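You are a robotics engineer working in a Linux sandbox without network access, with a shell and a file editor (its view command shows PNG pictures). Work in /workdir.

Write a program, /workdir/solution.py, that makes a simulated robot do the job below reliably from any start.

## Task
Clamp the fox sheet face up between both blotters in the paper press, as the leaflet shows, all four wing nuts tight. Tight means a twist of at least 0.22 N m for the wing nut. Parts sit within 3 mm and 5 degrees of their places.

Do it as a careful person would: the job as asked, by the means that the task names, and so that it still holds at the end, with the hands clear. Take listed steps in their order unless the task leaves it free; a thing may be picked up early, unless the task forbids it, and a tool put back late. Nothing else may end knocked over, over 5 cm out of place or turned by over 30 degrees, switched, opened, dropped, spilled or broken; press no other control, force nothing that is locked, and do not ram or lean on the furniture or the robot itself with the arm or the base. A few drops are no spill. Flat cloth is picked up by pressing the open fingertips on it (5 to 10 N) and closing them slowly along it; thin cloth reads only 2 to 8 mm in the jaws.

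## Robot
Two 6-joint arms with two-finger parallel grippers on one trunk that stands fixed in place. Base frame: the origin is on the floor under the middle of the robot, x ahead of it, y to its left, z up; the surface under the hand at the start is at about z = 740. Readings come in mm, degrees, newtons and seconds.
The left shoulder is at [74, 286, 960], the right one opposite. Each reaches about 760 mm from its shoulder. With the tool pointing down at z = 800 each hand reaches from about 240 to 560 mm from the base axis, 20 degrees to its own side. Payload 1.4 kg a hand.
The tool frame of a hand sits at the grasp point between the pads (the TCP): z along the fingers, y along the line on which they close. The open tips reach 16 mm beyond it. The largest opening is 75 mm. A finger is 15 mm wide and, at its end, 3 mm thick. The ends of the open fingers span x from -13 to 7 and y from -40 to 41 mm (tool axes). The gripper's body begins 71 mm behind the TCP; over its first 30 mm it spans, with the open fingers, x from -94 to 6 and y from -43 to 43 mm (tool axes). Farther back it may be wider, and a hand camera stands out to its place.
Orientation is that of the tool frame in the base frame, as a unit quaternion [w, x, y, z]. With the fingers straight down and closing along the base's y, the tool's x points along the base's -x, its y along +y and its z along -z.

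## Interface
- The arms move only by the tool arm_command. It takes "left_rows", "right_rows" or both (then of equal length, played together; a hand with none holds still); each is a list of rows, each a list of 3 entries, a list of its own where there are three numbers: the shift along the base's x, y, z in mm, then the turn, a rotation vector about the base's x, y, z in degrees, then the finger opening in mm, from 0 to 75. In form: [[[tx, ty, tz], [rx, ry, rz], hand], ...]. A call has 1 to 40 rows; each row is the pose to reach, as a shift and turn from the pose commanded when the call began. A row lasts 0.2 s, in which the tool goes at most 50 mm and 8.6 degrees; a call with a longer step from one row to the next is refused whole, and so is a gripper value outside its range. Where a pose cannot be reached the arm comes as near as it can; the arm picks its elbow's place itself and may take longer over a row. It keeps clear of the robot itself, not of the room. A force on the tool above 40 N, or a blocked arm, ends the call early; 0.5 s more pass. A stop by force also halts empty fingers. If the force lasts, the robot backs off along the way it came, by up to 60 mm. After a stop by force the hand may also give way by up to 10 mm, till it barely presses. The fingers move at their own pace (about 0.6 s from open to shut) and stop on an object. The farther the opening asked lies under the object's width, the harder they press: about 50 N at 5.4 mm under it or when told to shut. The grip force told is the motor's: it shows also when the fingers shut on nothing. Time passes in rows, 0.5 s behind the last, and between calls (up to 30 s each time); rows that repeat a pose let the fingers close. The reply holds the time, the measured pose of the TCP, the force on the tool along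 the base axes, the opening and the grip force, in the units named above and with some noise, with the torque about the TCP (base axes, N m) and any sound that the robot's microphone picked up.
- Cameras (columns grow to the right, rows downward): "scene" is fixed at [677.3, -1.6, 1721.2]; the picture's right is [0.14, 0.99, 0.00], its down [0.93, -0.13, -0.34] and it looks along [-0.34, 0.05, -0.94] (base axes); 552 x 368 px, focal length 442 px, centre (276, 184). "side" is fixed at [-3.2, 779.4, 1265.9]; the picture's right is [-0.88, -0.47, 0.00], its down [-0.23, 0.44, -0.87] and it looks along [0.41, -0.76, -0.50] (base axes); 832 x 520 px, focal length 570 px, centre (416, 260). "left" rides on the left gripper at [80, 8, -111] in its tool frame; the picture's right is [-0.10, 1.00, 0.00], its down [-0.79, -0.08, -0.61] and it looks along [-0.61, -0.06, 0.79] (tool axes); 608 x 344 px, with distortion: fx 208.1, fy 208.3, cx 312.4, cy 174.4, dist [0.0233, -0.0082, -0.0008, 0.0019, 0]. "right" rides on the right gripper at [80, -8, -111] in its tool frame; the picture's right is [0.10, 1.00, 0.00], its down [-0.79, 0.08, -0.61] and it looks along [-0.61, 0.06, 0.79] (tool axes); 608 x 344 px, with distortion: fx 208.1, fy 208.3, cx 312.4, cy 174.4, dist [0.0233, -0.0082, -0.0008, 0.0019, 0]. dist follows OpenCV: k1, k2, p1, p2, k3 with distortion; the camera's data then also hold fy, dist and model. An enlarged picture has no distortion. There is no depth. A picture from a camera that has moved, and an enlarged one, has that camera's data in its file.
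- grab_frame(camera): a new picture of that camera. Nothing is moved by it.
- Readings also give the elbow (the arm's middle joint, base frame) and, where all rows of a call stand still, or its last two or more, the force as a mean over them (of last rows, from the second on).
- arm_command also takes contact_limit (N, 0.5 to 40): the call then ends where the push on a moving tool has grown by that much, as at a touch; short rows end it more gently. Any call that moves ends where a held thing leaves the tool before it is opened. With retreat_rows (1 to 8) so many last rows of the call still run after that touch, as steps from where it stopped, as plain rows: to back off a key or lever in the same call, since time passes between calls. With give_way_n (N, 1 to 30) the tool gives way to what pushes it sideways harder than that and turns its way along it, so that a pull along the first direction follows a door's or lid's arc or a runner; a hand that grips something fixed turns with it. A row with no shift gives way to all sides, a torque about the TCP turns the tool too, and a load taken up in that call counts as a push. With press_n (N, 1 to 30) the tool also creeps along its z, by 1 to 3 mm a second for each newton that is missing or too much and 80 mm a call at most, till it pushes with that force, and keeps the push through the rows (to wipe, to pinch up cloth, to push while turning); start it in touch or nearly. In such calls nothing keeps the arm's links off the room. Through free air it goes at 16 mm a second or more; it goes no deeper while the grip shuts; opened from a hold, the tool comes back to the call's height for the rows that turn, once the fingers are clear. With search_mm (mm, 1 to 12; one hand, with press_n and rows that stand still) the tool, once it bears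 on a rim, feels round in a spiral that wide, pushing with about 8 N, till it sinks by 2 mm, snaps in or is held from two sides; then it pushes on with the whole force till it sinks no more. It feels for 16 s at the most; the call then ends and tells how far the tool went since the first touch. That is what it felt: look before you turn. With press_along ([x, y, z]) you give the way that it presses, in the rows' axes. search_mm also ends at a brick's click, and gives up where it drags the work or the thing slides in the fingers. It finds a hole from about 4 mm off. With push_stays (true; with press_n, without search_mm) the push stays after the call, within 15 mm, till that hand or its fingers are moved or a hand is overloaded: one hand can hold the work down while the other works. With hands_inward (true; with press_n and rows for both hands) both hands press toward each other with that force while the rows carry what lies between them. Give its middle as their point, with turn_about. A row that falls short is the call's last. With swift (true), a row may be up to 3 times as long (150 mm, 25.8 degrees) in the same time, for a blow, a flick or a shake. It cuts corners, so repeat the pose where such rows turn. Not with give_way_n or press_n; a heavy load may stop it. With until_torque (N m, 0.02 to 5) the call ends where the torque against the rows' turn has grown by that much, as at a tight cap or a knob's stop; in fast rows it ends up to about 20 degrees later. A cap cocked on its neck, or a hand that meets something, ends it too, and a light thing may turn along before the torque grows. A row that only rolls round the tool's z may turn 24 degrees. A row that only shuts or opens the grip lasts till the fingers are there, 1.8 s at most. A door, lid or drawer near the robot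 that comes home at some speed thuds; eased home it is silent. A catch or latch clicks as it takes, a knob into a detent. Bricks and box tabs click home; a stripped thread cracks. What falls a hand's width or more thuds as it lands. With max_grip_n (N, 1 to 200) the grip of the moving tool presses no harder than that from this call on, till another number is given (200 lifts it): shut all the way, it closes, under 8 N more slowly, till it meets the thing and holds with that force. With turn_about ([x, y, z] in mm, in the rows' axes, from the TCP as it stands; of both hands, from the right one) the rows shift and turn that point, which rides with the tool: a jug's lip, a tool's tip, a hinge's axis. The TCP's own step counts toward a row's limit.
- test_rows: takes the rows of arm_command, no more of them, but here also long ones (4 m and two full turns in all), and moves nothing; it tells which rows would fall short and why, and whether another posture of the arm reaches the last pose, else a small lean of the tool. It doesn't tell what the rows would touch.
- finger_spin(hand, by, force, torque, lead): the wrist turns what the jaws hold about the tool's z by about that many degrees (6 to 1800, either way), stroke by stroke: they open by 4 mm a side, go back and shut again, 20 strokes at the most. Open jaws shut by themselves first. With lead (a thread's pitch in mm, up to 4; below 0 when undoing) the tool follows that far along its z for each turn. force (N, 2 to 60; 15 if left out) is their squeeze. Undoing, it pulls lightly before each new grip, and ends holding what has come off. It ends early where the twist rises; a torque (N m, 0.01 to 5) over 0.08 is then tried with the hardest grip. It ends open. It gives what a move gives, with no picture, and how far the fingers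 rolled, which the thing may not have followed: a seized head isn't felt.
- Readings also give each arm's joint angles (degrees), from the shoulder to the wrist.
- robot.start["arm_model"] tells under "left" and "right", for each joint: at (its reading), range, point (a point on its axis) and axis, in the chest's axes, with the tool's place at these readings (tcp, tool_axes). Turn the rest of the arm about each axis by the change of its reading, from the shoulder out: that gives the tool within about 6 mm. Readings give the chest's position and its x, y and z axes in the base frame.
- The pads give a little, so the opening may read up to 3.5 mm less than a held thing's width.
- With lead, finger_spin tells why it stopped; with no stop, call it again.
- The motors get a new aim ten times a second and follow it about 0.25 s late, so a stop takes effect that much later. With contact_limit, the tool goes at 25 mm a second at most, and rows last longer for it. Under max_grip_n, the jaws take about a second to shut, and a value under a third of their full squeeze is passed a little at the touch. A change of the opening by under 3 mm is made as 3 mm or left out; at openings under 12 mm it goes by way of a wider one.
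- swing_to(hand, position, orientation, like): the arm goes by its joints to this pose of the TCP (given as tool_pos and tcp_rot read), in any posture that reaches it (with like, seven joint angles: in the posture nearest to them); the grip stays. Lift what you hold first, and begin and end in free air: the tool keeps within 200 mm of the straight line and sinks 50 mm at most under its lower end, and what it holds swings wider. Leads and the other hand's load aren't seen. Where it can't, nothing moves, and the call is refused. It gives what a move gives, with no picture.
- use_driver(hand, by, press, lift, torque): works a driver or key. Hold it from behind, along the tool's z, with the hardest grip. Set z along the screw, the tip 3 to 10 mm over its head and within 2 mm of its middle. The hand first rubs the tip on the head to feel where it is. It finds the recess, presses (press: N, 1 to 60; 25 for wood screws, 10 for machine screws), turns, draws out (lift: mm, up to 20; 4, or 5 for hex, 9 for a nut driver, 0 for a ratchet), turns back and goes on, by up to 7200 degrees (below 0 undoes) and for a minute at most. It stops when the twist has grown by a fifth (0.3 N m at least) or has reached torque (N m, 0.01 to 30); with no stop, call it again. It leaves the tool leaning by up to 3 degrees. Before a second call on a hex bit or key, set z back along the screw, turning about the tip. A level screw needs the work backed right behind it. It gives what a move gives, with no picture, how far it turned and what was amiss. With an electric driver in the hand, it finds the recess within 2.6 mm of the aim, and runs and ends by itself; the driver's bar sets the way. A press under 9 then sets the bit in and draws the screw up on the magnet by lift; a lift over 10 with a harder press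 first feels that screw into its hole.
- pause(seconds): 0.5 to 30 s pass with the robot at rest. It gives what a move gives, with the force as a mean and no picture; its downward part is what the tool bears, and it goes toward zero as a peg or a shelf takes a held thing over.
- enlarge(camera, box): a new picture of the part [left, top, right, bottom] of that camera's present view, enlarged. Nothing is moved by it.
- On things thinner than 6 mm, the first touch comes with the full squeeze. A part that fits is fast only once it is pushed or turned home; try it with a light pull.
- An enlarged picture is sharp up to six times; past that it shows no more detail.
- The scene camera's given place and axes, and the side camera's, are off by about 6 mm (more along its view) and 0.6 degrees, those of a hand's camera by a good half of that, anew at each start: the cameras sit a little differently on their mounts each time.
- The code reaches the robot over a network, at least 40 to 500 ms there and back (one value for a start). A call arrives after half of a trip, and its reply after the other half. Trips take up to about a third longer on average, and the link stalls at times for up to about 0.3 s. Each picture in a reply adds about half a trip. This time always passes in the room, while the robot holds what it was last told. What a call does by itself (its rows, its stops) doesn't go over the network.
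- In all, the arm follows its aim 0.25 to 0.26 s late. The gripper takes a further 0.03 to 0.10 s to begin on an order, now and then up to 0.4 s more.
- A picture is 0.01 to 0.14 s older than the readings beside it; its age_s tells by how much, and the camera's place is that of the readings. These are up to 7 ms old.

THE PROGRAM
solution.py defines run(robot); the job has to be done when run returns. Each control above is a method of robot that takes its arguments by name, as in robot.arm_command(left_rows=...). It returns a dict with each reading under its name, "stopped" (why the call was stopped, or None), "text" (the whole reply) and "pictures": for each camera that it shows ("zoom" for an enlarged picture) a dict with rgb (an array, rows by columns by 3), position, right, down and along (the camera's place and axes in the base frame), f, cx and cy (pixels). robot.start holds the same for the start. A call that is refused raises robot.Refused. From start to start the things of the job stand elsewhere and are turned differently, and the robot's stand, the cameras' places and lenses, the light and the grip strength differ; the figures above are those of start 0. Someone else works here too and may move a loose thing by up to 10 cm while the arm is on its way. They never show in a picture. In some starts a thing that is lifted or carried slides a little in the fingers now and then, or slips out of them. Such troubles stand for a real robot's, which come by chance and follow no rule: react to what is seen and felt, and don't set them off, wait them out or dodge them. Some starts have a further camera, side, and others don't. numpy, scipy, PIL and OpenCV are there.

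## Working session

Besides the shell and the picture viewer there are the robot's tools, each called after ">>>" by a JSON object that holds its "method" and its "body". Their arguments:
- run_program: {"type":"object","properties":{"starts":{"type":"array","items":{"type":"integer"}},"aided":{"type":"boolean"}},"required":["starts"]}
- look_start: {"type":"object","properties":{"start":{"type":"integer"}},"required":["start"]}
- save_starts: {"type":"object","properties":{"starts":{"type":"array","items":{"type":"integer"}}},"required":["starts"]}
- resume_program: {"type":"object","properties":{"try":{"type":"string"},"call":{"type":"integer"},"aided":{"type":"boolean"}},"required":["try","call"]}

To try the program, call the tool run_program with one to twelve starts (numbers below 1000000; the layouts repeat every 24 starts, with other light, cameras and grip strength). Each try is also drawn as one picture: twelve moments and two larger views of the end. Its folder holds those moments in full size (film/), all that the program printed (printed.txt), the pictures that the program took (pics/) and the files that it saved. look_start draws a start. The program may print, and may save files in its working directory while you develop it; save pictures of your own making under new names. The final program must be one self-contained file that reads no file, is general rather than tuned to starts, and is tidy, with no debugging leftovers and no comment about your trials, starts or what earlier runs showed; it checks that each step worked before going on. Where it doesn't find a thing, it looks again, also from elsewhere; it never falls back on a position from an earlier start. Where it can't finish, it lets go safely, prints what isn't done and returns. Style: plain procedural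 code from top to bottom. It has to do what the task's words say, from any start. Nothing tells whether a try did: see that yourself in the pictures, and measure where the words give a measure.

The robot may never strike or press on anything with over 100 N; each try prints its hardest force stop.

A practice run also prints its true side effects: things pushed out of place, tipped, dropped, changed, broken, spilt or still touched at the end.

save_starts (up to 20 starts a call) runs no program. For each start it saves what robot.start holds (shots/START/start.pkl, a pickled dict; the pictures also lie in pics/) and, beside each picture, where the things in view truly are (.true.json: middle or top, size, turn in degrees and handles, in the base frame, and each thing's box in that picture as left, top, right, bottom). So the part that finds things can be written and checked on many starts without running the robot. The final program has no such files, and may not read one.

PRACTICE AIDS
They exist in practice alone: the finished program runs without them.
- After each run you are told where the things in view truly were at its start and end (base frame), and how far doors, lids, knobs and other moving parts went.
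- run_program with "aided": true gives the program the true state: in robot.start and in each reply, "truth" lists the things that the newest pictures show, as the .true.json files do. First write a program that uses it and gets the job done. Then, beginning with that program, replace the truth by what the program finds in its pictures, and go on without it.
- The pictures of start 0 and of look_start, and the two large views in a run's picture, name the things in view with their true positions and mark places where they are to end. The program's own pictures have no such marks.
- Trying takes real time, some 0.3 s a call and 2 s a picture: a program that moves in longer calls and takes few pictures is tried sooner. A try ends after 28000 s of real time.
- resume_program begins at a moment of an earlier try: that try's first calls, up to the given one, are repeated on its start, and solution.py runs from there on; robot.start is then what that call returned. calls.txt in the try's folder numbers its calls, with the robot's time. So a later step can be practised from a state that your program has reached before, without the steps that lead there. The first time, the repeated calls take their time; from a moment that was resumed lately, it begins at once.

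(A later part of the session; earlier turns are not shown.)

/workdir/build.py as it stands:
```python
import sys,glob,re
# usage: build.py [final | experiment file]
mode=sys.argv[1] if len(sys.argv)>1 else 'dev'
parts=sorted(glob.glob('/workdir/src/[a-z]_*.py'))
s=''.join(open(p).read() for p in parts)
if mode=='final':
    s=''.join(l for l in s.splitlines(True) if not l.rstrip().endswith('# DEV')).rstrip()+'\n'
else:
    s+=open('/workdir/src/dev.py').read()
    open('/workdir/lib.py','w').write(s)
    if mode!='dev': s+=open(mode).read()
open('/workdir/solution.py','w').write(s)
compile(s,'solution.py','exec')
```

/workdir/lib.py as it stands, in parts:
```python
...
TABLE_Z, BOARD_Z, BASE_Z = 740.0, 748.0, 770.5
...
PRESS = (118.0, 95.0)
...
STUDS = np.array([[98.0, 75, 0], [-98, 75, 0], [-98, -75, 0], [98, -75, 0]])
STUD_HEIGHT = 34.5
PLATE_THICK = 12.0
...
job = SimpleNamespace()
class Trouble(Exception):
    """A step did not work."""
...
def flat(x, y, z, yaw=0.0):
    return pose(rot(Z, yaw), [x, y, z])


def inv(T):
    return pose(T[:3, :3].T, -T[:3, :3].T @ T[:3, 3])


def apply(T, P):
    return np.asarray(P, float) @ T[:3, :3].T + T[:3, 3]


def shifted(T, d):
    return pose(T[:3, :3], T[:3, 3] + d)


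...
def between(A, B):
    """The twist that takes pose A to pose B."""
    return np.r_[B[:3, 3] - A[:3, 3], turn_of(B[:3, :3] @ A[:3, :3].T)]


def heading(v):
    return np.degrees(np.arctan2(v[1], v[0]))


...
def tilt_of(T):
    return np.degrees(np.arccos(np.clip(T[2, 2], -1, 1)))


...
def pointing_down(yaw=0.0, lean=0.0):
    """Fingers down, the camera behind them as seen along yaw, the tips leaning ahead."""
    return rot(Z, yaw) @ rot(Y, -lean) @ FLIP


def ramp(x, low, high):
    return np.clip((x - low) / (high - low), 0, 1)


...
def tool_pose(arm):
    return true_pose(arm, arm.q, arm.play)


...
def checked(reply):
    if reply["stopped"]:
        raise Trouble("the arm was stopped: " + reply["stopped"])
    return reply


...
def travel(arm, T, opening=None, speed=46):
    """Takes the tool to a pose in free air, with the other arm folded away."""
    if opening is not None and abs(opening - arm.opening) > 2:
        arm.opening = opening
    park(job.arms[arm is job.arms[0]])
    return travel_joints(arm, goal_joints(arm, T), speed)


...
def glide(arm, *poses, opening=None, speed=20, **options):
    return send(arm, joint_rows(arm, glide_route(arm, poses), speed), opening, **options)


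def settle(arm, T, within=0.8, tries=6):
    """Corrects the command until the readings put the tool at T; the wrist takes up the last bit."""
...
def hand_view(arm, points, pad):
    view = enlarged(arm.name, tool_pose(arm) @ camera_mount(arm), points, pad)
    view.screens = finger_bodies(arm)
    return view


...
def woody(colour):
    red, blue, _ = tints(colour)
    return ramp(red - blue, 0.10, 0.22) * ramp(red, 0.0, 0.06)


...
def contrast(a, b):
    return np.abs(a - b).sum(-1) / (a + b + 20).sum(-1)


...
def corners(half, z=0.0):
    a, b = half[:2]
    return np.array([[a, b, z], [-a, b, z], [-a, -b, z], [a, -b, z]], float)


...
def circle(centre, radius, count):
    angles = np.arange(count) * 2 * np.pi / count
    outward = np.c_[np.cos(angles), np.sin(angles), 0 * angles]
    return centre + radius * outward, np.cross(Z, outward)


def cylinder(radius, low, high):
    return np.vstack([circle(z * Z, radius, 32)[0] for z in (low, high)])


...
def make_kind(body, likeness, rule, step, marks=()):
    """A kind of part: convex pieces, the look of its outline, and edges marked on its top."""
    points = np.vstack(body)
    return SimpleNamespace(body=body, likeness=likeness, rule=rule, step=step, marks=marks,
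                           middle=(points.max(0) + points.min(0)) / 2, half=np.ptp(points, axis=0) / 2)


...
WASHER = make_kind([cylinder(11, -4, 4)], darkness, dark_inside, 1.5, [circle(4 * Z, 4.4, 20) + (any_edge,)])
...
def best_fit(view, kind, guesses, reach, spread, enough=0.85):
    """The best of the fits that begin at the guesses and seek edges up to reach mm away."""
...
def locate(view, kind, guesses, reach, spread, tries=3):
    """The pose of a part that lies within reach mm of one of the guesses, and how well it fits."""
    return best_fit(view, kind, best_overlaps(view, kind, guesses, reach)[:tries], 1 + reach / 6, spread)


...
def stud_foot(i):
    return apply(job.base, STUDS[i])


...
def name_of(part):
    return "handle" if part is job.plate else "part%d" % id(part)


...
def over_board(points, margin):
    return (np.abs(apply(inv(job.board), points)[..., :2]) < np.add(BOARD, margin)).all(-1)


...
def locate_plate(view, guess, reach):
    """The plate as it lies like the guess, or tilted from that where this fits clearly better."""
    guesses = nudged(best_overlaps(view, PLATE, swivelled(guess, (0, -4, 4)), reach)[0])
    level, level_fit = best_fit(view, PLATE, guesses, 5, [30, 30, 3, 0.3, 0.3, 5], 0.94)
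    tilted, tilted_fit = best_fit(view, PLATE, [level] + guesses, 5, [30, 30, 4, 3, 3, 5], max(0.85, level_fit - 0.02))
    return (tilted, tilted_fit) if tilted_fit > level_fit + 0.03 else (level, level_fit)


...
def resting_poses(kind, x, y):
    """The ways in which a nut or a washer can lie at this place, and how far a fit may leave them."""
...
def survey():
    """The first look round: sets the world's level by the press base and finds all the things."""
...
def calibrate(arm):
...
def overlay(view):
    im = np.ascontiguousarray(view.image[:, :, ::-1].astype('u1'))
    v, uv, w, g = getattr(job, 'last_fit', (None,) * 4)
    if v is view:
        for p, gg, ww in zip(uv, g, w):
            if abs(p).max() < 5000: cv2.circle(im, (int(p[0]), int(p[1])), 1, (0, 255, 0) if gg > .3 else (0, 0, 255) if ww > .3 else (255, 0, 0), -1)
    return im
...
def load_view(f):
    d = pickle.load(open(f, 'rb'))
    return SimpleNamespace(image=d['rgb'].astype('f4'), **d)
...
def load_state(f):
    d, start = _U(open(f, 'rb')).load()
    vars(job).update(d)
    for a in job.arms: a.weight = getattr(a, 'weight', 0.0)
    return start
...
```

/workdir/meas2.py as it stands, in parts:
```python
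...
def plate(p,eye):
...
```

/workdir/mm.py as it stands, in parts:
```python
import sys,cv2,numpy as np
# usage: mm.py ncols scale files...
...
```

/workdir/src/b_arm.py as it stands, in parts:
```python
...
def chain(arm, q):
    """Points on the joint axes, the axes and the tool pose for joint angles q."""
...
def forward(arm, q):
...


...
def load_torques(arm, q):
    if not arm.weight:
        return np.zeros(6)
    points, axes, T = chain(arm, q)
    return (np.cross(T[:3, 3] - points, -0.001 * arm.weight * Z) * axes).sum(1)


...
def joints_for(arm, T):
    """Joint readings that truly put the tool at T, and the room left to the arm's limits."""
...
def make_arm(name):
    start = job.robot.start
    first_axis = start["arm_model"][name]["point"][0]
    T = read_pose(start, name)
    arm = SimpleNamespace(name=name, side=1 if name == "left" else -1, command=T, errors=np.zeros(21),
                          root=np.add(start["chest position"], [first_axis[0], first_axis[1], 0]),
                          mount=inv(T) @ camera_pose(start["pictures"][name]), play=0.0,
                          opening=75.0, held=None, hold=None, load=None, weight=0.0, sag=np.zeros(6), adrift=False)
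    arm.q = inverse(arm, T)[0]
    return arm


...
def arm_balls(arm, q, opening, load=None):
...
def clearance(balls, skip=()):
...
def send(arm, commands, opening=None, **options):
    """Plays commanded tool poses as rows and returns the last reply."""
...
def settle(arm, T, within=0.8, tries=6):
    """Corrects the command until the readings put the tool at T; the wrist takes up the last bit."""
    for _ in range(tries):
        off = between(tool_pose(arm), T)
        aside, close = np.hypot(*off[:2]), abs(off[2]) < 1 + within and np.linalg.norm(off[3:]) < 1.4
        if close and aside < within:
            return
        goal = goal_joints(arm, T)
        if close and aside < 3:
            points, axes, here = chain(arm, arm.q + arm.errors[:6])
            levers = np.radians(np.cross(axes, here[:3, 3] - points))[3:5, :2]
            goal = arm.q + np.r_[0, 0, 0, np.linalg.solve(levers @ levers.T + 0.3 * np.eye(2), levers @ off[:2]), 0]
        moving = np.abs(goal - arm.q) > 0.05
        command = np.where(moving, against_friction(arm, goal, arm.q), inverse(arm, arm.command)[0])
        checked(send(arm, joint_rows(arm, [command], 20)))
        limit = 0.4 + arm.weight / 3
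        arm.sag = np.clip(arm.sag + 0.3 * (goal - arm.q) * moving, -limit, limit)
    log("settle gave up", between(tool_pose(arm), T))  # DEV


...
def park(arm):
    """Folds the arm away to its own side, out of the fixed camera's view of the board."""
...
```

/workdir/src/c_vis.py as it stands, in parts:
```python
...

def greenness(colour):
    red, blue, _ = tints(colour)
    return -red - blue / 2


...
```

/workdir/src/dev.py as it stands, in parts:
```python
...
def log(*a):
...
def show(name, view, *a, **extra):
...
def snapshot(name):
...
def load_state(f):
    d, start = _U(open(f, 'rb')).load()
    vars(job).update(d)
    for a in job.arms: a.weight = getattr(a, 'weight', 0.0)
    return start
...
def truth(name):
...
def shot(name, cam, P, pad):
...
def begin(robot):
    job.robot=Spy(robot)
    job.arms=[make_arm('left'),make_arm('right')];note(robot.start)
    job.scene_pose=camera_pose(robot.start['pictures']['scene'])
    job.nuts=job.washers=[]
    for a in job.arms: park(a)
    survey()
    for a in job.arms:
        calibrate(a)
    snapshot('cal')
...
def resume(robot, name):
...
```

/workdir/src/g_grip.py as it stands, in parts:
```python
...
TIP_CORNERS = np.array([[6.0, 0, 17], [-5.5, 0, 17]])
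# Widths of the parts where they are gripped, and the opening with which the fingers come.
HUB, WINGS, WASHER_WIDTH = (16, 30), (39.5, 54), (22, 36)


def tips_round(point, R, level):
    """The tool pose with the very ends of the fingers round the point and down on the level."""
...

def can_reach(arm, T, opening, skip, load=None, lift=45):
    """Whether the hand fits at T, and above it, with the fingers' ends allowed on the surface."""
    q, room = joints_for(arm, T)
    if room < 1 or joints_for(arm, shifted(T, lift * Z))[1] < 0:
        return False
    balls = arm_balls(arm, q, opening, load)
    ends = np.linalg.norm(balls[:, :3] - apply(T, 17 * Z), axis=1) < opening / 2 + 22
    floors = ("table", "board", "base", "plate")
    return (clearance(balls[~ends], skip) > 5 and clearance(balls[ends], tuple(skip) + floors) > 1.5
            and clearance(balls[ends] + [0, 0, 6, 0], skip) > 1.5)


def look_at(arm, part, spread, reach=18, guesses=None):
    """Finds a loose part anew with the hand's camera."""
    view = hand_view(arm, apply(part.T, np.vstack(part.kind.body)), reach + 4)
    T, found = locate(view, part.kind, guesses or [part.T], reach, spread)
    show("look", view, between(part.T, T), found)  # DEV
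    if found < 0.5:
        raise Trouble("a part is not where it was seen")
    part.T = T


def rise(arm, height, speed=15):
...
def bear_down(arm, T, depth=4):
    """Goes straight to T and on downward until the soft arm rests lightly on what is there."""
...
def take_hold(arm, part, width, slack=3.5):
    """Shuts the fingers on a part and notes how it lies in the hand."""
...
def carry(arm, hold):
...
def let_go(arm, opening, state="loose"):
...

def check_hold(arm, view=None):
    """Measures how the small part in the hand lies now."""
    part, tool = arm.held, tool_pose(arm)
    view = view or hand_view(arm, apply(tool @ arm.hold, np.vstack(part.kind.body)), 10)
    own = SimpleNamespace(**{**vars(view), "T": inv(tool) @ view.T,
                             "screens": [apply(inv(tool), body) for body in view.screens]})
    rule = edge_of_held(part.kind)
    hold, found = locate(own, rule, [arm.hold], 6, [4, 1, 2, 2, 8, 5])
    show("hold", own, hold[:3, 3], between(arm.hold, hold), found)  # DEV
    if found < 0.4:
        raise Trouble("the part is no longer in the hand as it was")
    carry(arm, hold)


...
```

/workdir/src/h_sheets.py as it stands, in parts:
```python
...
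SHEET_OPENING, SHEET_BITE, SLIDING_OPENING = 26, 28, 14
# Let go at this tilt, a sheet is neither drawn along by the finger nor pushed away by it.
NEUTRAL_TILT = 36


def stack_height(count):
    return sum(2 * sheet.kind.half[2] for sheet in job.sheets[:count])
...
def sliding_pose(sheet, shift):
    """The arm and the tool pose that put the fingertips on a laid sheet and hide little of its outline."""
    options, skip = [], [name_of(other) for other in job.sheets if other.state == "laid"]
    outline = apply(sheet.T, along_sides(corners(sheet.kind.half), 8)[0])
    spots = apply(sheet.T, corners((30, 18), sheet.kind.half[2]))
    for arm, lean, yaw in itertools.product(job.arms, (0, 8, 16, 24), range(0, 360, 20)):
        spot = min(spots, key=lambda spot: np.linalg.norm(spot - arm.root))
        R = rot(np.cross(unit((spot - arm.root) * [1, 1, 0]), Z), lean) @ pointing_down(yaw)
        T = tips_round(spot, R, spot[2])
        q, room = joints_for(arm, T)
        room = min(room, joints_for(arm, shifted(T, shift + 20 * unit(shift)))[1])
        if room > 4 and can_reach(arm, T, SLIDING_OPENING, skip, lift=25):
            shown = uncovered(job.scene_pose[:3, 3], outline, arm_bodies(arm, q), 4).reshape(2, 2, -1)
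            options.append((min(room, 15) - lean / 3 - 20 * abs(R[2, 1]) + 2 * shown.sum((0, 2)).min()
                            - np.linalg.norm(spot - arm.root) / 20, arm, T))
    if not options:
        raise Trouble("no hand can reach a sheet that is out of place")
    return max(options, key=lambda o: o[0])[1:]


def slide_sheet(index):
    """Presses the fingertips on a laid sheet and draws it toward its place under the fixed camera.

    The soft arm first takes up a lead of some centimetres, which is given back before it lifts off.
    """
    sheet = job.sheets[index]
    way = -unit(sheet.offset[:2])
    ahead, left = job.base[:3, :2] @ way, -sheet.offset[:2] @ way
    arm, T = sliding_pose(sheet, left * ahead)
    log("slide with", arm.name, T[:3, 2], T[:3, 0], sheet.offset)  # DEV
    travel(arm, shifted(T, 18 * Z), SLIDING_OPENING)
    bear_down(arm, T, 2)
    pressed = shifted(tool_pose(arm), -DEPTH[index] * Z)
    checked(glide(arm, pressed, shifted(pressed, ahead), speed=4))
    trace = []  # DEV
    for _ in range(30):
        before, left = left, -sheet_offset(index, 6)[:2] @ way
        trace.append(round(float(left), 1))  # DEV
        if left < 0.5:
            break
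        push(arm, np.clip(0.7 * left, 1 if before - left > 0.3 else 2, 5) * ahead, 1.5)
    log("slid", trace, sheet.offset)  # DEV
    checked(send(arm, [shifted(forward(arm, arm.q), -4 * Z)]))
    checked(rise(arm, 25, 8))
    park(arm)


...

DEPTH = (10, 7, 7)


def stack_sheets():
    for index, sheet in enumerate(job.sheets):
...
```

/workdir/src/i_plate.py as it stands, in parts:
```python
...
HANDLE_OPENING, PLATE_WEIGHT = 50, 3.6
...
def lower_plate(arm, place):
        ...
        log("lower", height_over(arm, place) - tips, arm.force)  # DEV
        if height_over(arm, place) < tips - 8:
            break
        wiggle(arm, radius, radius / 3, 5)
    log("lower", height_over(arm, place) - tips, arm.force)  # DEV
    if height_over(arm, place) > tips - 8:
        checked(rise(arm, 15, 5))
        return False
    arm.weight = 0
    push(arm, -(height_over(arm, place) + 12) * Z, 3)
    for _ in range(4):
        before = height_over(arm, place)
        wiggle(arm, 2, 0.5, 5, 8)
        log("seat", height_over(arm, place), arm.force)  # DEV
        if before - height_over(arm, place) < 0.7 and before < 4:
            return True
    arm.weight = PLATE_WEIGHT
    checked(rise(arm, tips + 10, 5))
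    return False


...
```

View /workdir/start0/pics/000_side.png

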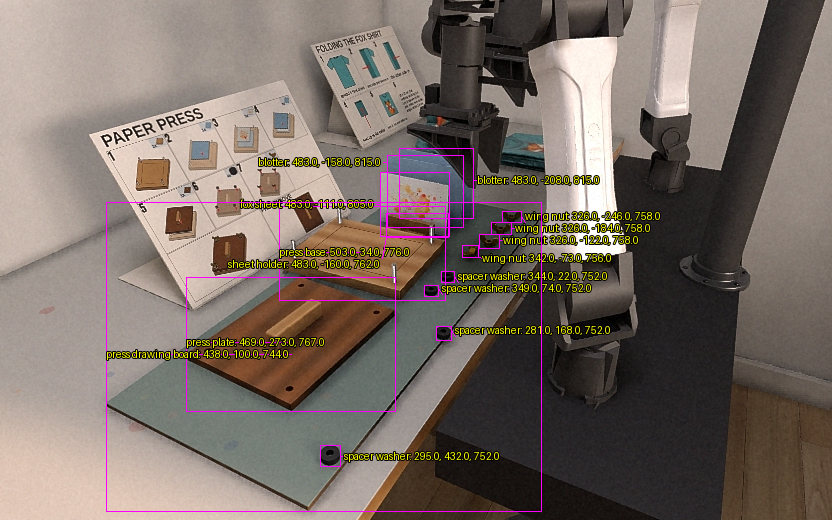

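```bash
cd /workdir && ls runs | tail -30; ls runs/033_start0; cat runs/033_start0/printed.txt | head -30; tail -5 runs/033_start0/calls.txt; nproc; cat map1.py | head -40
```

```text
018_start12
019_start11
019_start3
019_start9
020_start9
021_start0
021_start22
021_start8
022_start12
023_start9
024_start0
024_start14
024_start22
024_start8
025_start0
025_start14
025_start22
025_start8
026_start8
027_start0
027_start14
027_start22
027_start8
028_start8
029_start14
030_start8
031_start14
032_start8
033_start0
034_start8
calls.txt
dbg
film
film.png
log.txt
moves.pkl
pics
printed.txt
solution.py
state_plate.pkl
251 372.7 s arm_command
252 373.9 s arm_command
253 375.7 s arm_command
254 380.8 s arm_command
255 381.1 s grab_frame
2
from lib import *
import sys
def start_view(s):
    st=pickle.load(open(f'shots/{s}/start.pkl','rb'));p=st['pictures']['scene'];return make_view(p,camera_pose(p))
if __name__=='__main__':
  for s in map(int,sys.argv[1:]):
    v=start_view(s)
    g=np.stack(np.meshgrid(np.arange(230,780,2.),np.arange(-520,720,2.),[752.],indexing='ij'),-1)[:,:,0]
    cv2.imwrite(f'pics/t{s}.png',sample(v.image,project(v,g))[:,:,::-1])
```

```bash
cd /workdir && python3 - <<'E'
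import re
s=open('src/g_grip.py').read()
i=s.index('def check_hold')
s=s[:i].rstrip()+'\n\n\n'
s=s.replace('''# Widths of the parts where they are gripped, and the opening with which the fingers come.
HUB, WINGS, WASHER_WIDTH = (16, 30), (39.5, 54), (22, 36)
''','')
open('src/g_grip.py','w').write(s)
s=open('src/h_sheets.py').read()
s=s.replace('DEPTH = (10, 7, 7)\n\n\n','').replace('NEUTRAL_TILT = 36\n','NEUTRAL_TILT = 36\n# How far the command lies below a sheet that is slid; the lowest one drags the most.\nSLIDING_DEPTH = (10, 7, 7)\n').replace('-DEPTH[index]','-SLIDING_DEPTH[index]')
open('src/h_sheets.py','w').write(s)
E
cat > src/j_small.py <<'E'
# ---------------------------------------------------------------- washers and nuts in the hand

# With this lean the wrist stands over the fingertips, so the arm hardly moves as they turn.
SPIN_LEAN = 11


def lies_flat(part):
    return tilt_of(part.T) < 14


def grip_size(part):
    """The part's width where it is gripped, and the opening with which the fingers come."""
    if part.kind is WASHER:
        return 22, 36
    return (16, 30) if lies_flat(part) else (39.5, 54)


def grip_pose(part, turn, lean):
    """The tool round a washer, the hub of a standing nut or the wing tips of a lying one."""
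    T = part.T
    if part.kind is WASHER:
        point, yaw = (T[:3, 3], 0) if lies_flat(part) else (apply(T, 3 * Z), heading(T[:3, 2]))
    else:
        point, yaw = (apply(T, 4 * Z), heading(T[:3, 0])) if lies_flat(part) else (apply(T, 12 * Z), heading(T[:3, 0]) + 90)
    return tips_round(point, pointing_down(yaw + turn, lean), floor_under(point) if lies_flat(part) else BOARD_Z)


def floor_under(point):
    return BOARD_Z if over_board(point, 0) else TABLE_Z


def check_hold(arm):
    """Measures how the small part in the hand lies now."""
    kind, tool = arm.held.kind, tool_pose(arm)
    view = hand_view(arm, apply(tool @ arm.hold, np.vstack(kind.body)), 10)
    view.T, view.screens = inv(tool) @ view.T, [apply(inv(tool), body) for body in view.screens]
    guesses = [shifted(arm.hold, ahead * X) for ahead in (0, 2, -2, -5)]
    hold, found = best_fit(view, kind, guesses, 2.5, [4, 0.3, 0.1, 0.1, 0.1, 4])
    show("hold", view, hold[:3, 3], between(arm.hold, hold), found)  # DEV
    if found < 0.4:
        raise Trouble("the part is no longer in the hand as it was")
    carry(arm, hold)


def pick_small(arm, part, turn, lean):
    width, opening = grip_size(part)
    spread = resting_poses(part.kind, *part.T[:2, 3])[1]
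    travel(arm, shifted(grip_pose(part, turn, lean), 42 * Z), opening)
    look_at(arm, part, spread)
    above = shifted(grip_pose(part, turn, lean), (part.kind.half[2] * 2 + 4) * Z)
    checked(glide(arm, above))
    settle(arm, above, 1.2)
    look_at(arm, part, spread, 6)
    T = grip_pose(part, turn, lean)
    bear_down(arm, T)
    log("down", between(T, tool_pose(arm)), arm.force)  # DEV
    take_hold(arm, part, width)
    carry(arm, inv(T) @ part.T)
    checked(rise(arm, 30))
    check_hold(arm)


E
cat > exp7.py <<'E'
def tr(name,near):
    job.robot.grab_frame(camera='scene')
    t=min(truth(name),key=lambda t:np.linalg.norm(np.subtract(t['centre'],near)))
    log('TRUE',t['name'],t['centre'],t.get('yaw'),t.get('tilt'))
    return t
def run(robot):
    resume(robot,'plate');L,R=job.arms
    log([w.T[:3,3] for w in job.washers],[w.T[:3,3] for w in job.nuts])
    w=min(job.washers,key=lambda n:np.linalg.norm(n.T[:2,3]-[349,74]))
    turn=heading(w.T[:3,3]-L.root)
    log(can_reach(L,grip_pose(w,turn,11),36,[name_of(w)]))
    pick_small(L,w,turn,11)
    i=int(np.argmin([np.linalg.norm(stud_foot(i)-L.root) for i in range(4)]));tip=stud_foot(i)+STUD_HEIGHT*Z
    Rw=(tool_pose(L)@L.hold)[:3,:3]
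    W=flat(*tip+4*Z,0)
    for gap in (40,14,3):
        T=shifted(W,gap*Z)@inv(L.hold)
        (travel if gap==40 else glide)(L,T);settle(L,T)
        shot('stud',L,[tip,tip-20*Z,tip+(gap+8)*Z],14)
        if gap==40: shot('wide',L,apply(job.plate.T,corners(PRESS)),20)
        tr('spacer washer',tip);log(tip,(tool_pose(L)@L.hold)[:3,3])
        if gap==40: snapshot('hover')
    tr('press base',tip);log(job.truth[0])
E
python3 build.py exp7.py
```

```text
(no output)
```

>>> {"method": "resume_program", "body": {"try": "033_start0", "call": 255, "aided": true}}

```text
start 0: the program ran to its end; ended at 406 s after 25 calls; force stops 0; side effects: press washer0 is still touched; picture: runs/035_start0/film.png
truly, at the start (base frame, mm): press base middle [503.0, 34.0, 776.0], turned -87.0 degrees; blotter middle [483.0, -158.0, 815.0], turned 90.0 degrees; fox sheet middle [483.0, -111.0, 805.0], turned -90.0 degrees; blotter middle [483.0, -208.0, 815.0], turned 90.0 degrees; press plate middle [469.0, 273.0, 767.0], turned -3.0 degrees; spacer washer middle [349.0, 74.0, 752.0], turned 48.0 degrees; spacer washer middle [344.0, 22.0, 752.0], turned -143.0 degrees; spacer washer middle [281.0, 168.0, 752.0], turned 123.0 degrees; spacer washer middle [295.0, 432.0, 752.0], turned 133.0 degrees; wing nut middle [342.0, -73.0, 756.0], turned 87.0 degrees; wing nut middle [326.0, -122.0, 758.0], turned 175.0 degrees; wing nut middle [326.0, -184.0, 758.0], turned -170.0 degrees; wing nut middle [326.0, -246.0, 758.0], turned -155.0 degrees; press drawing board middle [438.0, 100.0, 744.0], turned -90.0 degrees; sheet holder middle [483.0, -160.0, 762.0], turned -90.0 degrees
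truly, at the end (base frame, mm): press base middle [503.0, 34.0, 776.0], turned -87.0 degrees; blotter middle [504.0, 34.0, 774.0], turned -87.0 degrees; press plate middle [503.0, 34.0, 794.0], turned -86.0 degrees; spacer washer middle [402.0, 103.0, 808.0], turned 47.0 degrees; spacer washer middle [344.0, 22.0, 752.0], turned -143.0 degrees; spacer washer middle [295.0, 432.0, 752.0], turned 133.0 degrees; wing nut middle [342.0, -75.0, 756.0], turned 87.0 degrees; wing nut middle [326.0, -122.0, 758.0], turned 175.0 degrees; wing nut middle [326.0, -184.0, 758.0], turned -170.0 degrees; wing nut middle [326.0, -246.0, 758.0], turned -155.0 degrees; press drawing board middle [438.0, 100.0, 744.0], turned -90.0 degrees; sheet holder middle [483.0, -161.0, 762.0], turned -90.0 degrees; leaflet middle [749.0, 77.0, 873.0], turned -93.0 degrees; folded shirt middle [403.0, -645.0, 771.0], turned -89.0 degrees; folded shirt middle [413.0, -641.0, 750.0], turned -91.0 degrees
```

```bash
cd /workdir && cat runs/035_start0/log.txt | cut -c1-300; python3 mm.py 3 0.9 runs/035_start0/dbg/*.jpg
```

```text
[381 #255] RESUMED 033_start0/state_plate.pkl 0.30
[381 #255] [array([289.45, 415.29, 752.05]), array([278.99, 151.3 , 752.11]), array([344.13,   6.19, 752.15]), array([348.45,  58.26, 752.21])] [array([332.31, -88.47, 755.35]), array([ 328.11, -138.44,  747.35]), array([ 329.9 , -262.55,  747.66]), array([ 328.84, -200.53,  747.44])]
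[381 #255] False
[386 #257] 001_look [ 2.21 -3.05  1.16 -0.65 -0.53 -0.09] 0.92
[394 #264] settle gave up [ 2.02 -1.45  1.99 -0.17 -0.41 -0.11]
[394 #265] 002_look [ 0.43 -0.97  0.29  0.08 -0.08  0.  ] 0.92
[396 #266] down [-3.01  2.32  5.98  0.19  0.51  0.25] [-2.7  1.9  9.8]
[397 #267] gap 20.80 22
[398 #269] 003_hold [ 1.12  0.03 12.23] [ 0.21  0.03  0.01  0.    0.01 -1.47] 0.51
[400 #271] 004_stud
[400 #272] 005_wide
[400 #273] TRUE spacer washer [403.0, 102.0, 844.0] 47.00 1
[400 #273] [400.31  88.44 805.  ] [400.07  87.79 847.22]
[400 #273] snapshot hover
[403 #275] 006_stud
[403 #276] TRUE spacer washer [402.0, 103.0, 819.0] 47.00 0
[403 #276] [400.31  88.44 805.  ] [399.97  88.31 822.52]
[405 #278] 007_stud
[405 #279] TRUE spacer washer [402.0, 103.0, 808.0] 47.00 0
[405 #279] [400.31  88.44 805.  ] [399.73  88.69 811.2 ]
[405 #280] TRUE press base [503.0, 34.0, 776.0] -87.00 0
[405 #280] {'name': 'press base', 'centre': [503.0, 34.0, 776.0], 'size': [190.0, 236.0, 57.0], 'yaw': -87.0, 'tilt': 0, 'foot_top_z': [748.0, 805.0]}
```

View /workdir/pics/m.png

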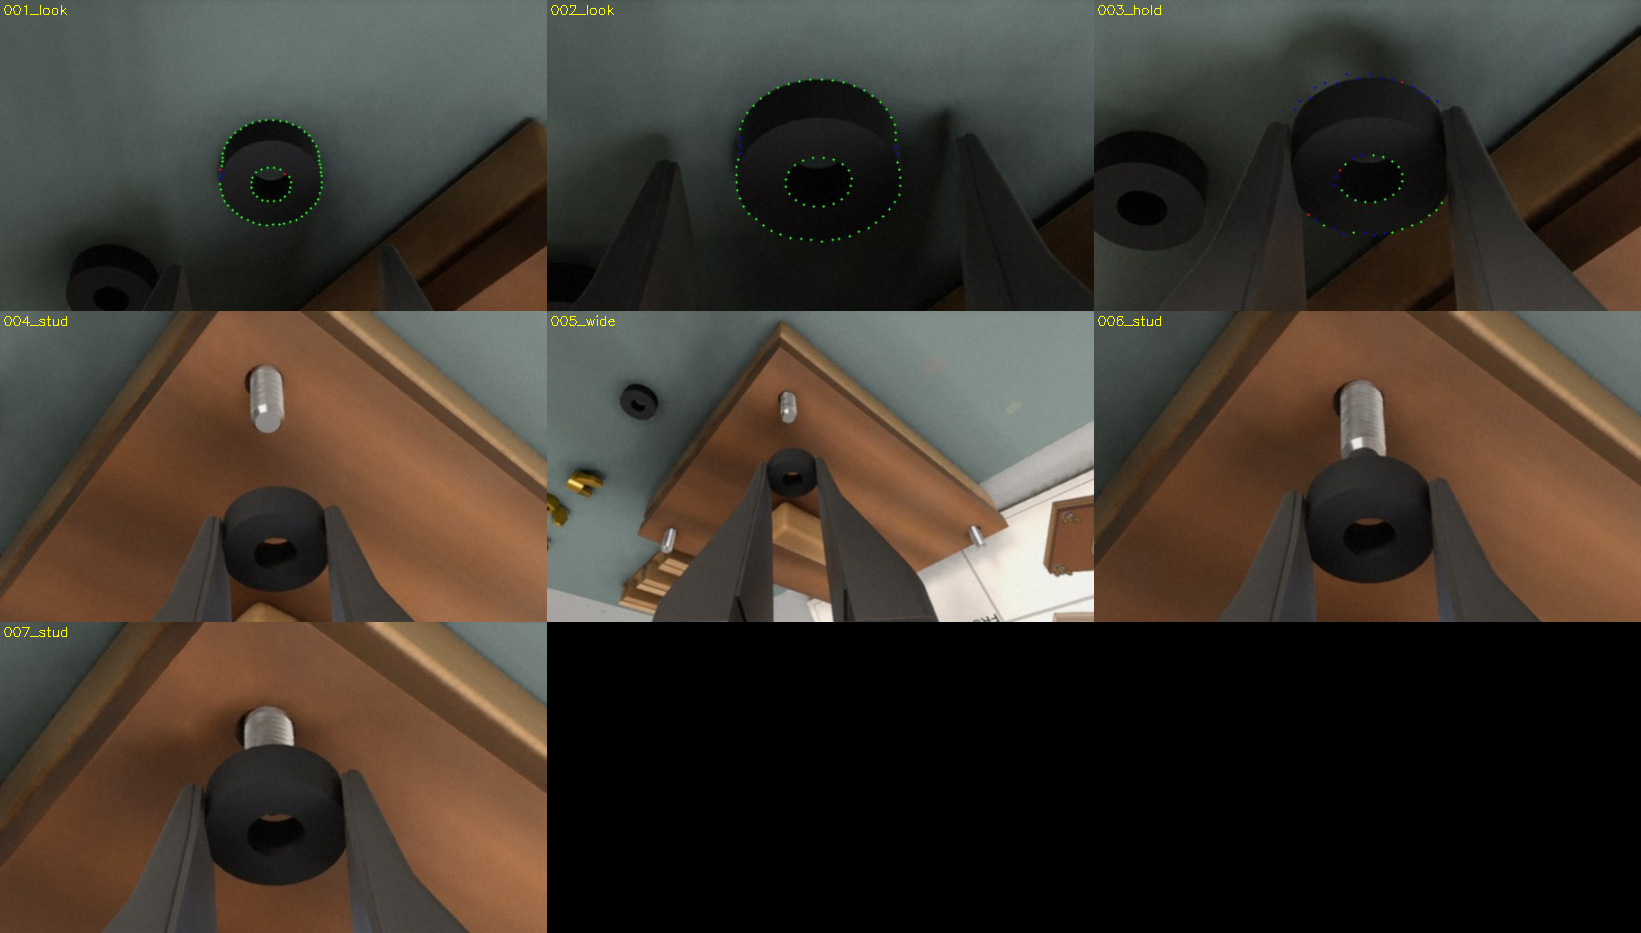

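```bash
cd /workdir && cat > t6.py <<'E'
from lib import *
import lib
load_state('runs/035_start0/state_hover.pkl');L=job.arms[0]
def steel_inside(inside,on,outside):
    return contrast(inside,outside)*ramp(woody(outside)-woody(inside)+(inside-outside).sum(-1)/150,0,0.3)
def stud_kind(length,rule): return make_kind([np.vstack([cylinder(4,-length,-1),circle(0*Z,3,32)[0]])],lambda c:ramp(c[...,2]/(c[...,0]+10),0.6,0.9)*ramp(c[...,2],50,100),rule,0.8)
i=int(np.argmin([np.linalg.norm(stud_foot(i)-L.root) for i in range(4)]));tip=stud_foot(i)+STUD_HEIGHT*Z
fs=[]
for f in ('004_stud','006_stud','007_stud'):
  for rule in (any_edge,steel_inside):
    v=load_view(f'runs/035_start0/dbg/{f}.pkl');tool=v.tools[0]
    hv=SimpleNamespace(**vars(v));hv.T=inv(tool)@v.T;hv.screens=[apply(inv(tool),b) for b in v.screens]
    hold,fd=best_fit(hv,WASHER,[shifted(L.hold,d) for d in ([0,0,0],[-2,0,4])],3,[4,0.5,4,.1,.1,.1])
    im=overlay(hv)
    v.screens=v.screens+[apply(tool@hold,WASHER.body[0])]
    for sz in (0.01,3):
        T,found=locate(v,stud_kind(17.5,rule),[flat(*tip)],6,[5,5,sz,.01,.01,.01])
        print(f,rule.__name__,hold[:3,3],round(fd,2),T[:3,3]-tip,round(found,2))
    im2=overlay(v);cv2.imwrite(f'pics/s_{len(fs)}.png',np.where((im2!=v.image[:,:,::-1].astype('u1')).any(2)[...,None],im2,im));fs.append(f'pics/s_{len(fs)}.png')
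v=load_view('runs/035_start0/dbg/005_wide.pkl');T,found=locate_plate(v,job.plate.T,8);print(between(job.plate.T,T),found)
E
python3 t6.py; python3 mm.py 3 0.9 pics/s_[0-5].png
```

```text
004_stud any_edge [-1.21 -0.05 15.61] 0.94 [-0.02 -1.51  0.  ] 0.93
004_stud any_edge [-1.21 -0.05 15.61] 0.94 [-0.45 -1.07  0.99] 0.94
004_stud steel_inside [-1.21 -0.05 15.61] 0.94 [-0.02 -1.51  0.  ] 0.92
004_stud steel_inside [-1.21 -0.05 15.61] 0.94 [-0.43 -1.09  0.94] 0.92
006_stud any_edge [-1.11 -0.03 15.49] 0.9 [-0.17 -0.92  0.  ] 0.93
006_stud any_edge [-1.11 -0.03 15.49] 0.9 [-0.34 -0.73  0.39] 0.93
006_stud steel_inside [-1.11 -0.03 15.49] 0.9 [-0.17 -0.92  0.  ] 0.93
006_stud steel_inside [-1.11 -0.03 15.49] 0.9 [-0.34 -0.73  0.39] 0.93
007_stud any_edge [-1.11 -0.02 15.46] 0.92 [ 0.1  -1.11  0.  ] 0.89
007_stud any_edge [-1.11 -0.02 15.46] 0.92 [ 0.02 -1.03  0.15] 0.86
007_stud steel_inside [-1.11 -0.02 15.46] 0.92 [ 0.1  -1.11  0.  ] 0.89
007_stud steel_inside [-1.11 -0.02 15.46] 0.92 [ 0.02 -1.03  0.15] 0.86
[-4.68 -1.7   1.97  0.48 -0.29  0.34] 0.5895636677742004
```

View /workdir/pics/m.png

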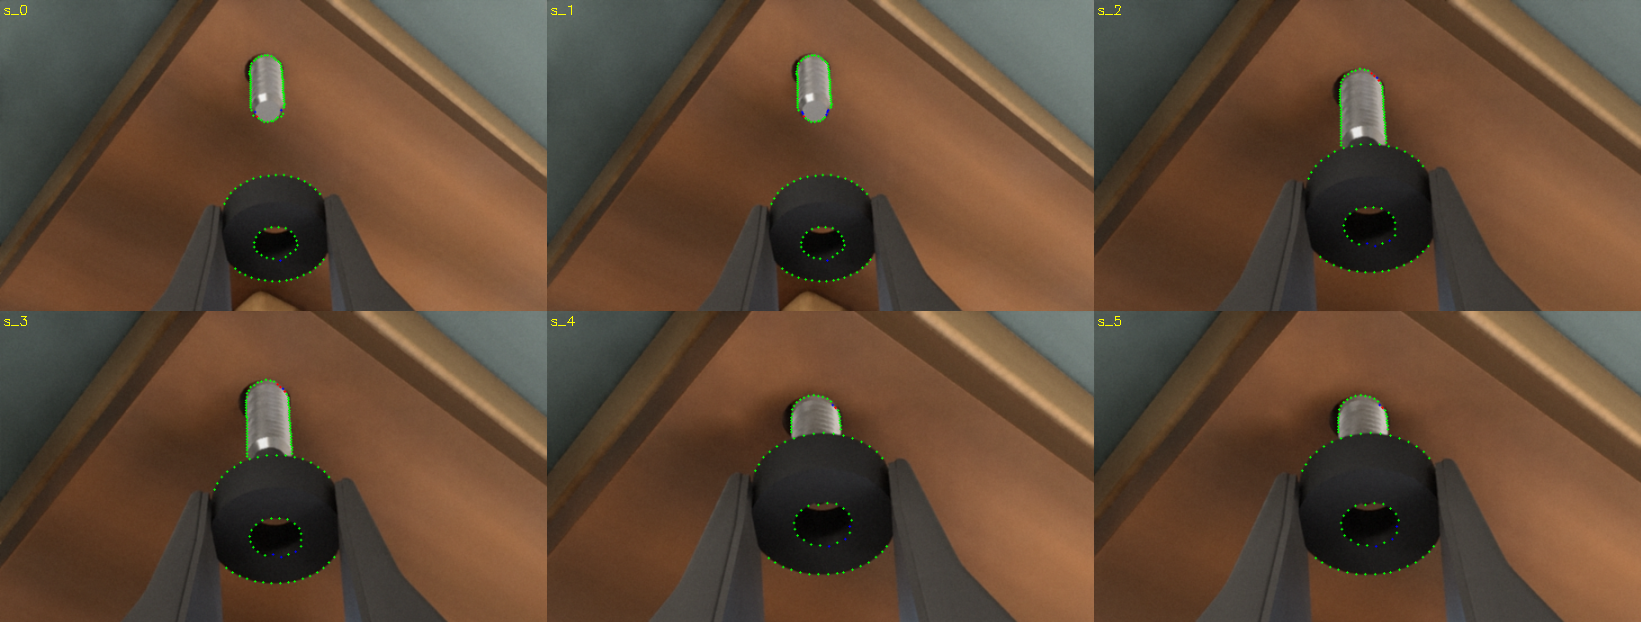

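```bash
cd /workdir && python3 - <<'E'
s=open('src/b_arm.py').read()
s=s.replace('''    if not arm.weight:
        return np.zeros(6)
    points, axes, T = chain(arm, q)
    return (np.cross(T[:3, 3] - points, -0.001 * arm.weight * Z) * axes).sum(1)
''','''    """The joint torques from the burden, the force that is expected on the tool."""
    if not arm.burden.any():
        return np.zeros(6)
    points, axes, T = chain(arm, q)
    return (np.cross(T[:3, 3] - points, 0.001 * arm.burden) * axes).sum(1)
''')
s=s.replace('load=None, weight=0.0, sag','load=None, burden=0 * Z, sag').replace('limit = 0.4 + arm.weight / 3','limit = 0.4 + np.linalg.norm(arm.burden) / 3')
open('src/b_arm.py','w').write(s)
s=open('src/i_plate.py').read()
s=s.replace('arm.weight = 0','arm.burden = 0 * Z').replace('arm.weight = PLATE_WEIGHT','arm.burden = -PLATE_WEIGHT * Z')
open('src/i_plate.py','w').write(s)
s=open('src/dev.py').read()
s=s.replace("for a in job.arms: a.weight = getattr(a, 'weight', 0.0)","""for a in job.arms: a.burden = getattr(a, 'burden', 0 * Z)
    if not hasattr(job, 'home'): job.home = job.base
    if not hasattr(job, 'seats'): job.seats = new_seats()""")
s=s.replace("    survey()\n    for a in job.arms:\n        calibrate(a)","    survey();job.home=job.base;job.seats=new_seats()\n    for a in job.arms:\n        calibrate(a)")
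s+='''
def tr(name,near):
    job.robot.grab_frame(camera='scene')
    c=[t for t in job.truth if t['name']==name]
    if not c: log('TRUE none',name);return
    t=min(c,key=lambda t:np.linalg.norm(np.subtract(t['centre'],near)))
    log('TRUE',t['name'],t['centre'],t.get('yaw'),t.get('tilt'))
    return t
'''
open('src/dev.py','w').write(s)
s=open('src/g_grip.py').read()
a=s.index('def can_reach');b=s.index('def look_at')
s=s[:a]+'''def room_for(arm, T, opening, skip, load=None, lift=45):
    """How much room to spare the hand has at T and above it; the fingers' ends may be on the surface."""
    q, room = joints_for(arm, T)
    if room > 1:
        room = min(room, joints_for(arm, shifted(T, lift * Z))[1] + 1)
    if room <= 1:
        return room - 1
    balls = arm_balls(arm, q, opening, load)
    ends = np.linalg.norm(balls[:, :3] - apply(T, 17 * Z), axis=1) < opening / 2 + 22
    floors = ("table", "board", "base", "plate")
    return min(room - 1, clearance(balls[~ends], skip) - 5, 2 * clearance(balls[ends], tuple(skip) + floors) - 3,
               4 * clearance(balls[ends] + [0, 0, 7, 0], skip) - 6)


'''+s[b:]
open('src/g_grip.py','w').write(s)
s=open('src/h_sheets.py').read()
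s=s.replace('can_reach(arm, T, SLIDING_OPENING, skip, lift=25)','room_for(arm, T, SLIDING_OPENING, skip, lift=25) > 0')
open('src/h_sheets.py','w').write(s)
E
cat > src/j_small.py <<'E'
# ---------------------------------------------------------------- washers and nuts in the hand

# With this lean the wrist stands over the fingertips, so the arm hardly moves as they turn.
SPIN_LEAN = 11


def lies_flat(part):
    return tilt_of(part.T) < 14


def underside(kind):
    return kind.middle[2] - kind.half[2]


def floor_under(point):
    return BOARD_Z if over_board(point, 0) else TABLE_Z


def grip_size(part):
    """The part's width where it is gripped, and the opening with which the fingers come."""
    if part.kind is WASHER:
        return 22, 36
    return (16, 30) if lies_flat(part) else (39.5, 54)


def grip_pose(part, turn, lean):
    """The tool round a washer, the hub of a standing nut or the wing tips of a lying one."""
    T = part.T
    if lies_flat(part):
        bottom = apply(T, underside(part.kind) * Z)
        return tips_round(bottom + 4 * Z, pointing_down(heading(T[:3, 0]) + turn, lean), bottom[2])
    if part.kind is WASHER:
        return tips_round(apply(T, 3 * Z), pointing_down(heading(T[:3, 2]) + turn, lean), max(BOARD_Z, T[2, 3] - 9))
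    return tips_round(apply(T, 12 * Z), pointing_down(heading(T[:3, 0]) + 90 + turn, lean), T[2, 3] - 8)


def best_grip(arm, part, lean):
    """The room to spare and the turn of the best grip with this lean."""
    turns = range(0, 360, 20) if part.kind is WASHER and lies_flat(part) else (0, 180)
    return max((min(15, room_for(arm, grip_pose(part, turn, lean), grip_size(part)[1], [name_of(part)]))
                - abs(joints_for(arm, grip_pose(part, turn, lean))[0][5]) / 200, turn) for turn in turns)


def pick_small(arm, part, turn, lean):
    width, opening = grip_size(part)
    spread = resting_poses(part.kind, *part.T[:2, 3])[1]
    travel(arm, shifted(grip_pose(part, turn, lean), 42 * Z), opening)
    look_at(arm, part, spread)
    above = shifted(grip_pose(part, turn, lean), (np.ptp(apply(part.T, np.vstack(part.kind.body))[:, 2]) + 4) * Z)
    checked(glide(arm, above))
    settle(arm, above, 1.2)
    look_at(arm, part, spread, 6)
    T = grip_pose(part, turn, lean)
    bear_down(arm, T)
    log("down", between(T, tool_pose(arm)), arm.force)  # DEV
    if tool_pose(arm)[2, 3] > T[2, 3] + 4:
        raise Trouble("the fingers did not get down beside the part")
    take_hold(arm, part, width)
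    carry(arm, inv(T) @ part.T)
    checked(send(arm, [forward(arm, arm.q)]))
    checked(rise(arm, 35))


def in_tool_axes(arm, view):
    back = inv(tool_pose(arm))
    return SimpleNamespace(**{**vars(view), "T": back @ view.T, "screens": [apply(back, body) for body in view.screens]})


def see_hold(arm, view):
    """Measures how the small part lies in the hand; a tilt is believed only where it fits clearly better."""
    view, kind = in_tool_axes(arm, view), arm.held.kind
    guesses = [shifted(arm.hold, d) for d in ([0, 0, 0], [-2, 0, 3], [2, 0, 0], [-4, 0, 3])]
    hold, found = best_fit(view, kind, guesses, 2.5, [4, 0.3, 1, 0.05, 0.05, 3], 0.8)
    tipped, tipped_fit = best_fit(view, kind, [hold] + guesses, 2.5, [4, 0.3, 1, 0.05, 8, 3], max(0.7, found))
    show("hold", view, hold[:3, 3], between(arm.hold, hold), found, between(arm.hold, tipped), tipped_fit)  # DEV
    if tipped_fit > found + 0.12:
        hold, found = tipped, tipped_fit
    if found < 0.4:
        raise Trouble("the part is no longer in the hand as it was")
    carry(arm, hold)


# ---------------------------------------------------------------- putting parts on the studs

def new_seats():
    """For each stud: the parts on it, and how far its nut has come."""
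    return [SimpleNamespace(index=i, washer=None, nut=None, snug=False, tight=False) for i in range(4)]


def stud_tip(seat, base=None):
    return apply(job.base if base is None else base, STUDS[seat.index] + STUD_HEIGHT * Z)


def bare_length(seat):
    return STUD_HEIGHT - stack_height(3) - PLATE_THICK - (8 if seat.washer else 0)


def bare_stud(seat):
    """The stud as far as it shows, in axes at its tip."""
    length = bare_length(seat)
    marks = [circle(-length * Z, 11, 40) + (dark_inside,)] if seat.washer else []
    return make_kind([np.vstack([cylinder(4, -length, -1), circle(0 * Z, 3, 32)[0]])], steely, any_edge, 0.8, marks)


def on_stud(seat, kind, yaw, lean, base=None):
    """The tool pose in which the hand holds a part that is all the way down on the stud."""
    bottom = stud_tip(seat, base) - bare_length(seat) * Z
    return tips_round(bottom + 4 * Z, pointing_down(yaw, lean), bottom[2])


def names_at(seat):
    return ["stud%d" % seat.index] + [name_of(part) for part in (seat.washer, seat.nut) if part]


def best_approach(arm, seat, lean):
    """The room to spare and the yaw with which a washer is best put on this stud."""
    outward = heading(stud_tip(seat) - arm.root)
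    return max((min(15, room_for(arm, on_stud(seat, WASHER, outward + turn, lean), 36, names_at(seat), lift=60))
                - abs(turn) / 200, outward + turn) for turn in range(-100, 101, 20))


def see_stud(arm, seat, tip, reach):
    """Measures in one picture the part in the hand and the stud below it; returns the stud's tip."""
    body = np.vstack(arm.held.kind.body)
    view = hand_view(arm, np.vstack([apply(tool_pose(arm) @ arm.hold, body), tip, tip - 20 * Z]), reach + 6)
    see_hold(arm, view)
    view.screens += [apply(tool_pose(arm) @ arm.hold, piece) for piece in arm.held.kind.body]
    T, found = locate(view, bare_stud(seat), [flat(*tip)], reach, [reach, reach, 0.4, 0.01, 0.01, 0.01])
    show("stud", view, T[:3, 3] - tip, found)  # DEV
    if found < 0.45:
        raise Trouble("a stud is not where it was seen")
    return T[:3, 3]


def holding_over(arm, tip, yaw, gap):
    """The tool pose that holds the part level and its underside gap mm over the tip."""
    R = inv(arm.hold)[:3, :3]
    T = flat(*tip + (gap - underside(arm.held.kind)) * Z, yaw - heading(-R[:, 0]))
    return T @ inv(arm.hold)


def gap_over(arm, tip):
    return apply(tool_pose(arm) @ arm.hold, underside(arm.held.kind) * Z) - tip


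def line_up(arm, seat, yaw):
    """Brings the held part just over the stud, guided by the hand's camera; returns the stud's tip."""
    travel(arm, holding_over(arm, stud_tip(seat), yaw, 28))
    tip = see_stud(arm, seat, stud_tip(seat), 14)
    checked(glide(arm, holding_over(arm, tip, yaw, 7), speed=10))
    for _ in range(3):
        settle(arm, holding_over(arm, tip, yaw, 7), 0.4, 4)
        tip = see_stud(arm, seat, tip, 3)
        log("lined", gap_over(arm, tip))  # DEV
        if np.hypot(*gap_over(arm, tip)[:2]) < 0.7:
            break
    return tip


def circling(T, radius):
    return [shifted(T, point) for point in circle(0 * Z, radius, 10)[0]] + [T]


def fit_washer(arm, seat, yaw):
    """Lets the held washer down on the stud, feeling round for the bore where it meets the tip."""
    tip = line_up(arm, seat, yaw)
    checked(glide(arm, holding_over(arm, tip, yaw, -9), speed=4))
    for radius in (1.5, 2.8, 4):
        log("washer", gap_over(arm, tip), arm.force)  # DEV
        if gap_over(arm, tip)[2] < -5:
            break
        checked(glide(arm, *circling(holding_over(arm, tip, yaw, -9), radius), speed=1.5))
    if gap_over(arm, tip)[2] > -5:
        raise Trouble("a washer does not go on its stud")
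    checked(glide(arm, shifted(tool_pose(arm), (-gap_over(arm, tip)[2] - bare_length(seat) + 2) * Z), speed=5))
    washer, place = arm.held, flat(*tip - (bare_length(seat) - 4) * Z)
    let_go(arm, 36)
    checked(rise(arm, 35))
    view = hand_view(arm, apply(place, WASHER.body[0]), 15)
    view.screens.append(apply(flat(*tip), cylinder(4.5, 4 - bare_length(seat), 0)))
    T, found = best_fit(view, WASHER, [place], 3, [2, 2, 0.05, 0.05, 0.05, 0.05])
    show("seated", view, between(place, T), found)  # DEV
    if found < 0.45 or np.linalg.norm(between(place, T)[:2]) > 3:
        raise Trouble("a washer did not stay on its stud")
    washer.T, washer.state, seat.washer = flat(*stud_tip(seat) - (bare_length(seat) - 4) * Z), "on", washer


E
python3 - <<'E'
s=open('/workdir/src/c_vis.py').read()
s=s.replace('''def greenness''','''def steely(colour):
    return ramp(colour[..., 2] / (colour[..., 0] + 10), 0.6, 0.85) * ramp(colour[..., 2], 40, 90)


def greenness''')
open('/workdir/src/c_vis.py','w').write(s)
E
cat > exp7.py <<'E'
def run(robot):
    resume(robot,'plate');L,R=job.arms
    seats=sorted(job.seats,key=lambda s:np.linalg.norm(stud_tip(s)-L.root))
    ws=sorted(job.washers,key=lambda w:np.linalg.norm(w.T[:2,3]-[349,74]))
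    near=[s for s in seats if stud_tip(s)[0]<450]
    for w,seat in zip(ws,near):
        t0=time.time();room,turn=best_grip(L,w,11);r2,yaw=best_approach(L,seat,11);log('plan',room,turn,r2,yaw,time.time()-t0)
        pick_small(L,w,turn,11)
        fit_washer(L,seat,yaw)
        tr('spacer washer',stud_tip(seat))
    park(L)
    nut=min(job.nuts,key=lambda n:np.linalg.norm(n.T[:2,3]-[326,-184]))
    room,turn=best_grip(R,nut,11);log('plan',room,turn)
    pick_small(R,nut,turn,11)
    seat=near[1];yaw=heading(stud_tip(seat)-R.root)+90
    tip=line_up(R,seat,yaw);job.x=(seat.index,yaw,tip)
    tr('wing nut',tip)
    snapshot('nut')
E
python3 build.py exp7.py
```

```text
(no output)
```

>>> {"method": "resume_program", "body": {"try": "033_start0", "call": 255, "aided": true}}

```text
start 0: the program ran to its end; ended at 511 s after 91 calls; force stops 0; side effects: press nut2 is still touched; picture: runs/036_start0/film.png
truly, at the start (base frame, mm): press base middle [503.0, 34.0, 776.0], turned -87.0 degrees; blotter middle [483.0, -158.0, 815.0], turned 90.0 degrees; fox sheet middle [483.0, -111.0, 805.0], turned -90.0 degrees; blotter middle [483.0, -208.0, 815.0], turned 90.0 degrees; press plate middle [469.0, 273.0, 767.0], turned -3.0 degrees; spacer washer middle [349.0, 74.0, 752.0], turned 48.0 degrees; spacer washer middle [344.0, 22.0, 752.0], turned -143.0 degrees; spacer washer middle [281.0, 168.0, 752.0], turned 123.0 degrees; spacer washer middle [295.0, 432.0, 752.0], turned 133.0 degrees; wing nut middle [342.0, -73.0, 756.0], turned 87.0 degrees; wing nut middle [326.0, -122.0, 758.0], turned 175.0 degrees; wing nut middle [326.0, -184.0, 758.0], turned -170.0 degrees; wing nut middle [326.0, -246.0, 758.0], turned -155.0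 degrees; press drawing board middle [438.0, 100.0, 744.0], turned -90.0 degrees; sheet holder middle [483.0, -160.0, 762.0], turned -90.0 degrees
truly, at the end (base frame, mm): press base middle [503.0, 34.0, 776.0], turned -87.0 degrees; press plate middle [503.0, 34.0, 794.0], turned -86.0 degrees; spacer washer middle [401.0, 103.0, 791.0], turned 157.0 degrees; spacer washer middle [409.0, -46.0, 791.0], turned -50.0 degrees; spacer washer middle [281.0, 168.0, 752.0], turned 123.0 degrees; spacer washer middle [295.0, 432.0, 752.0], turned 133.0 degrees; wing nut middle [342.0, -75.0, 756.0], turned 87.0 degrees; wing nut middle [326.0, -122.0, 758.0], turned 175.0 degrees; wing nut middle [412.0, -49.0, 826.0], turned -56.0 degrees; wing nut middle [326.0, -246.0, 758.0], turned -155.0 degrees; sheet holder middle [483.0, -161.0, 762.0], turned -90.0 degrees; press drawing board middle [438.0, 100.0, 744.0], turned -90.0 degrees; leaflet middle [749.0, 77.0, 873.0], turned -93.0 degrees
```

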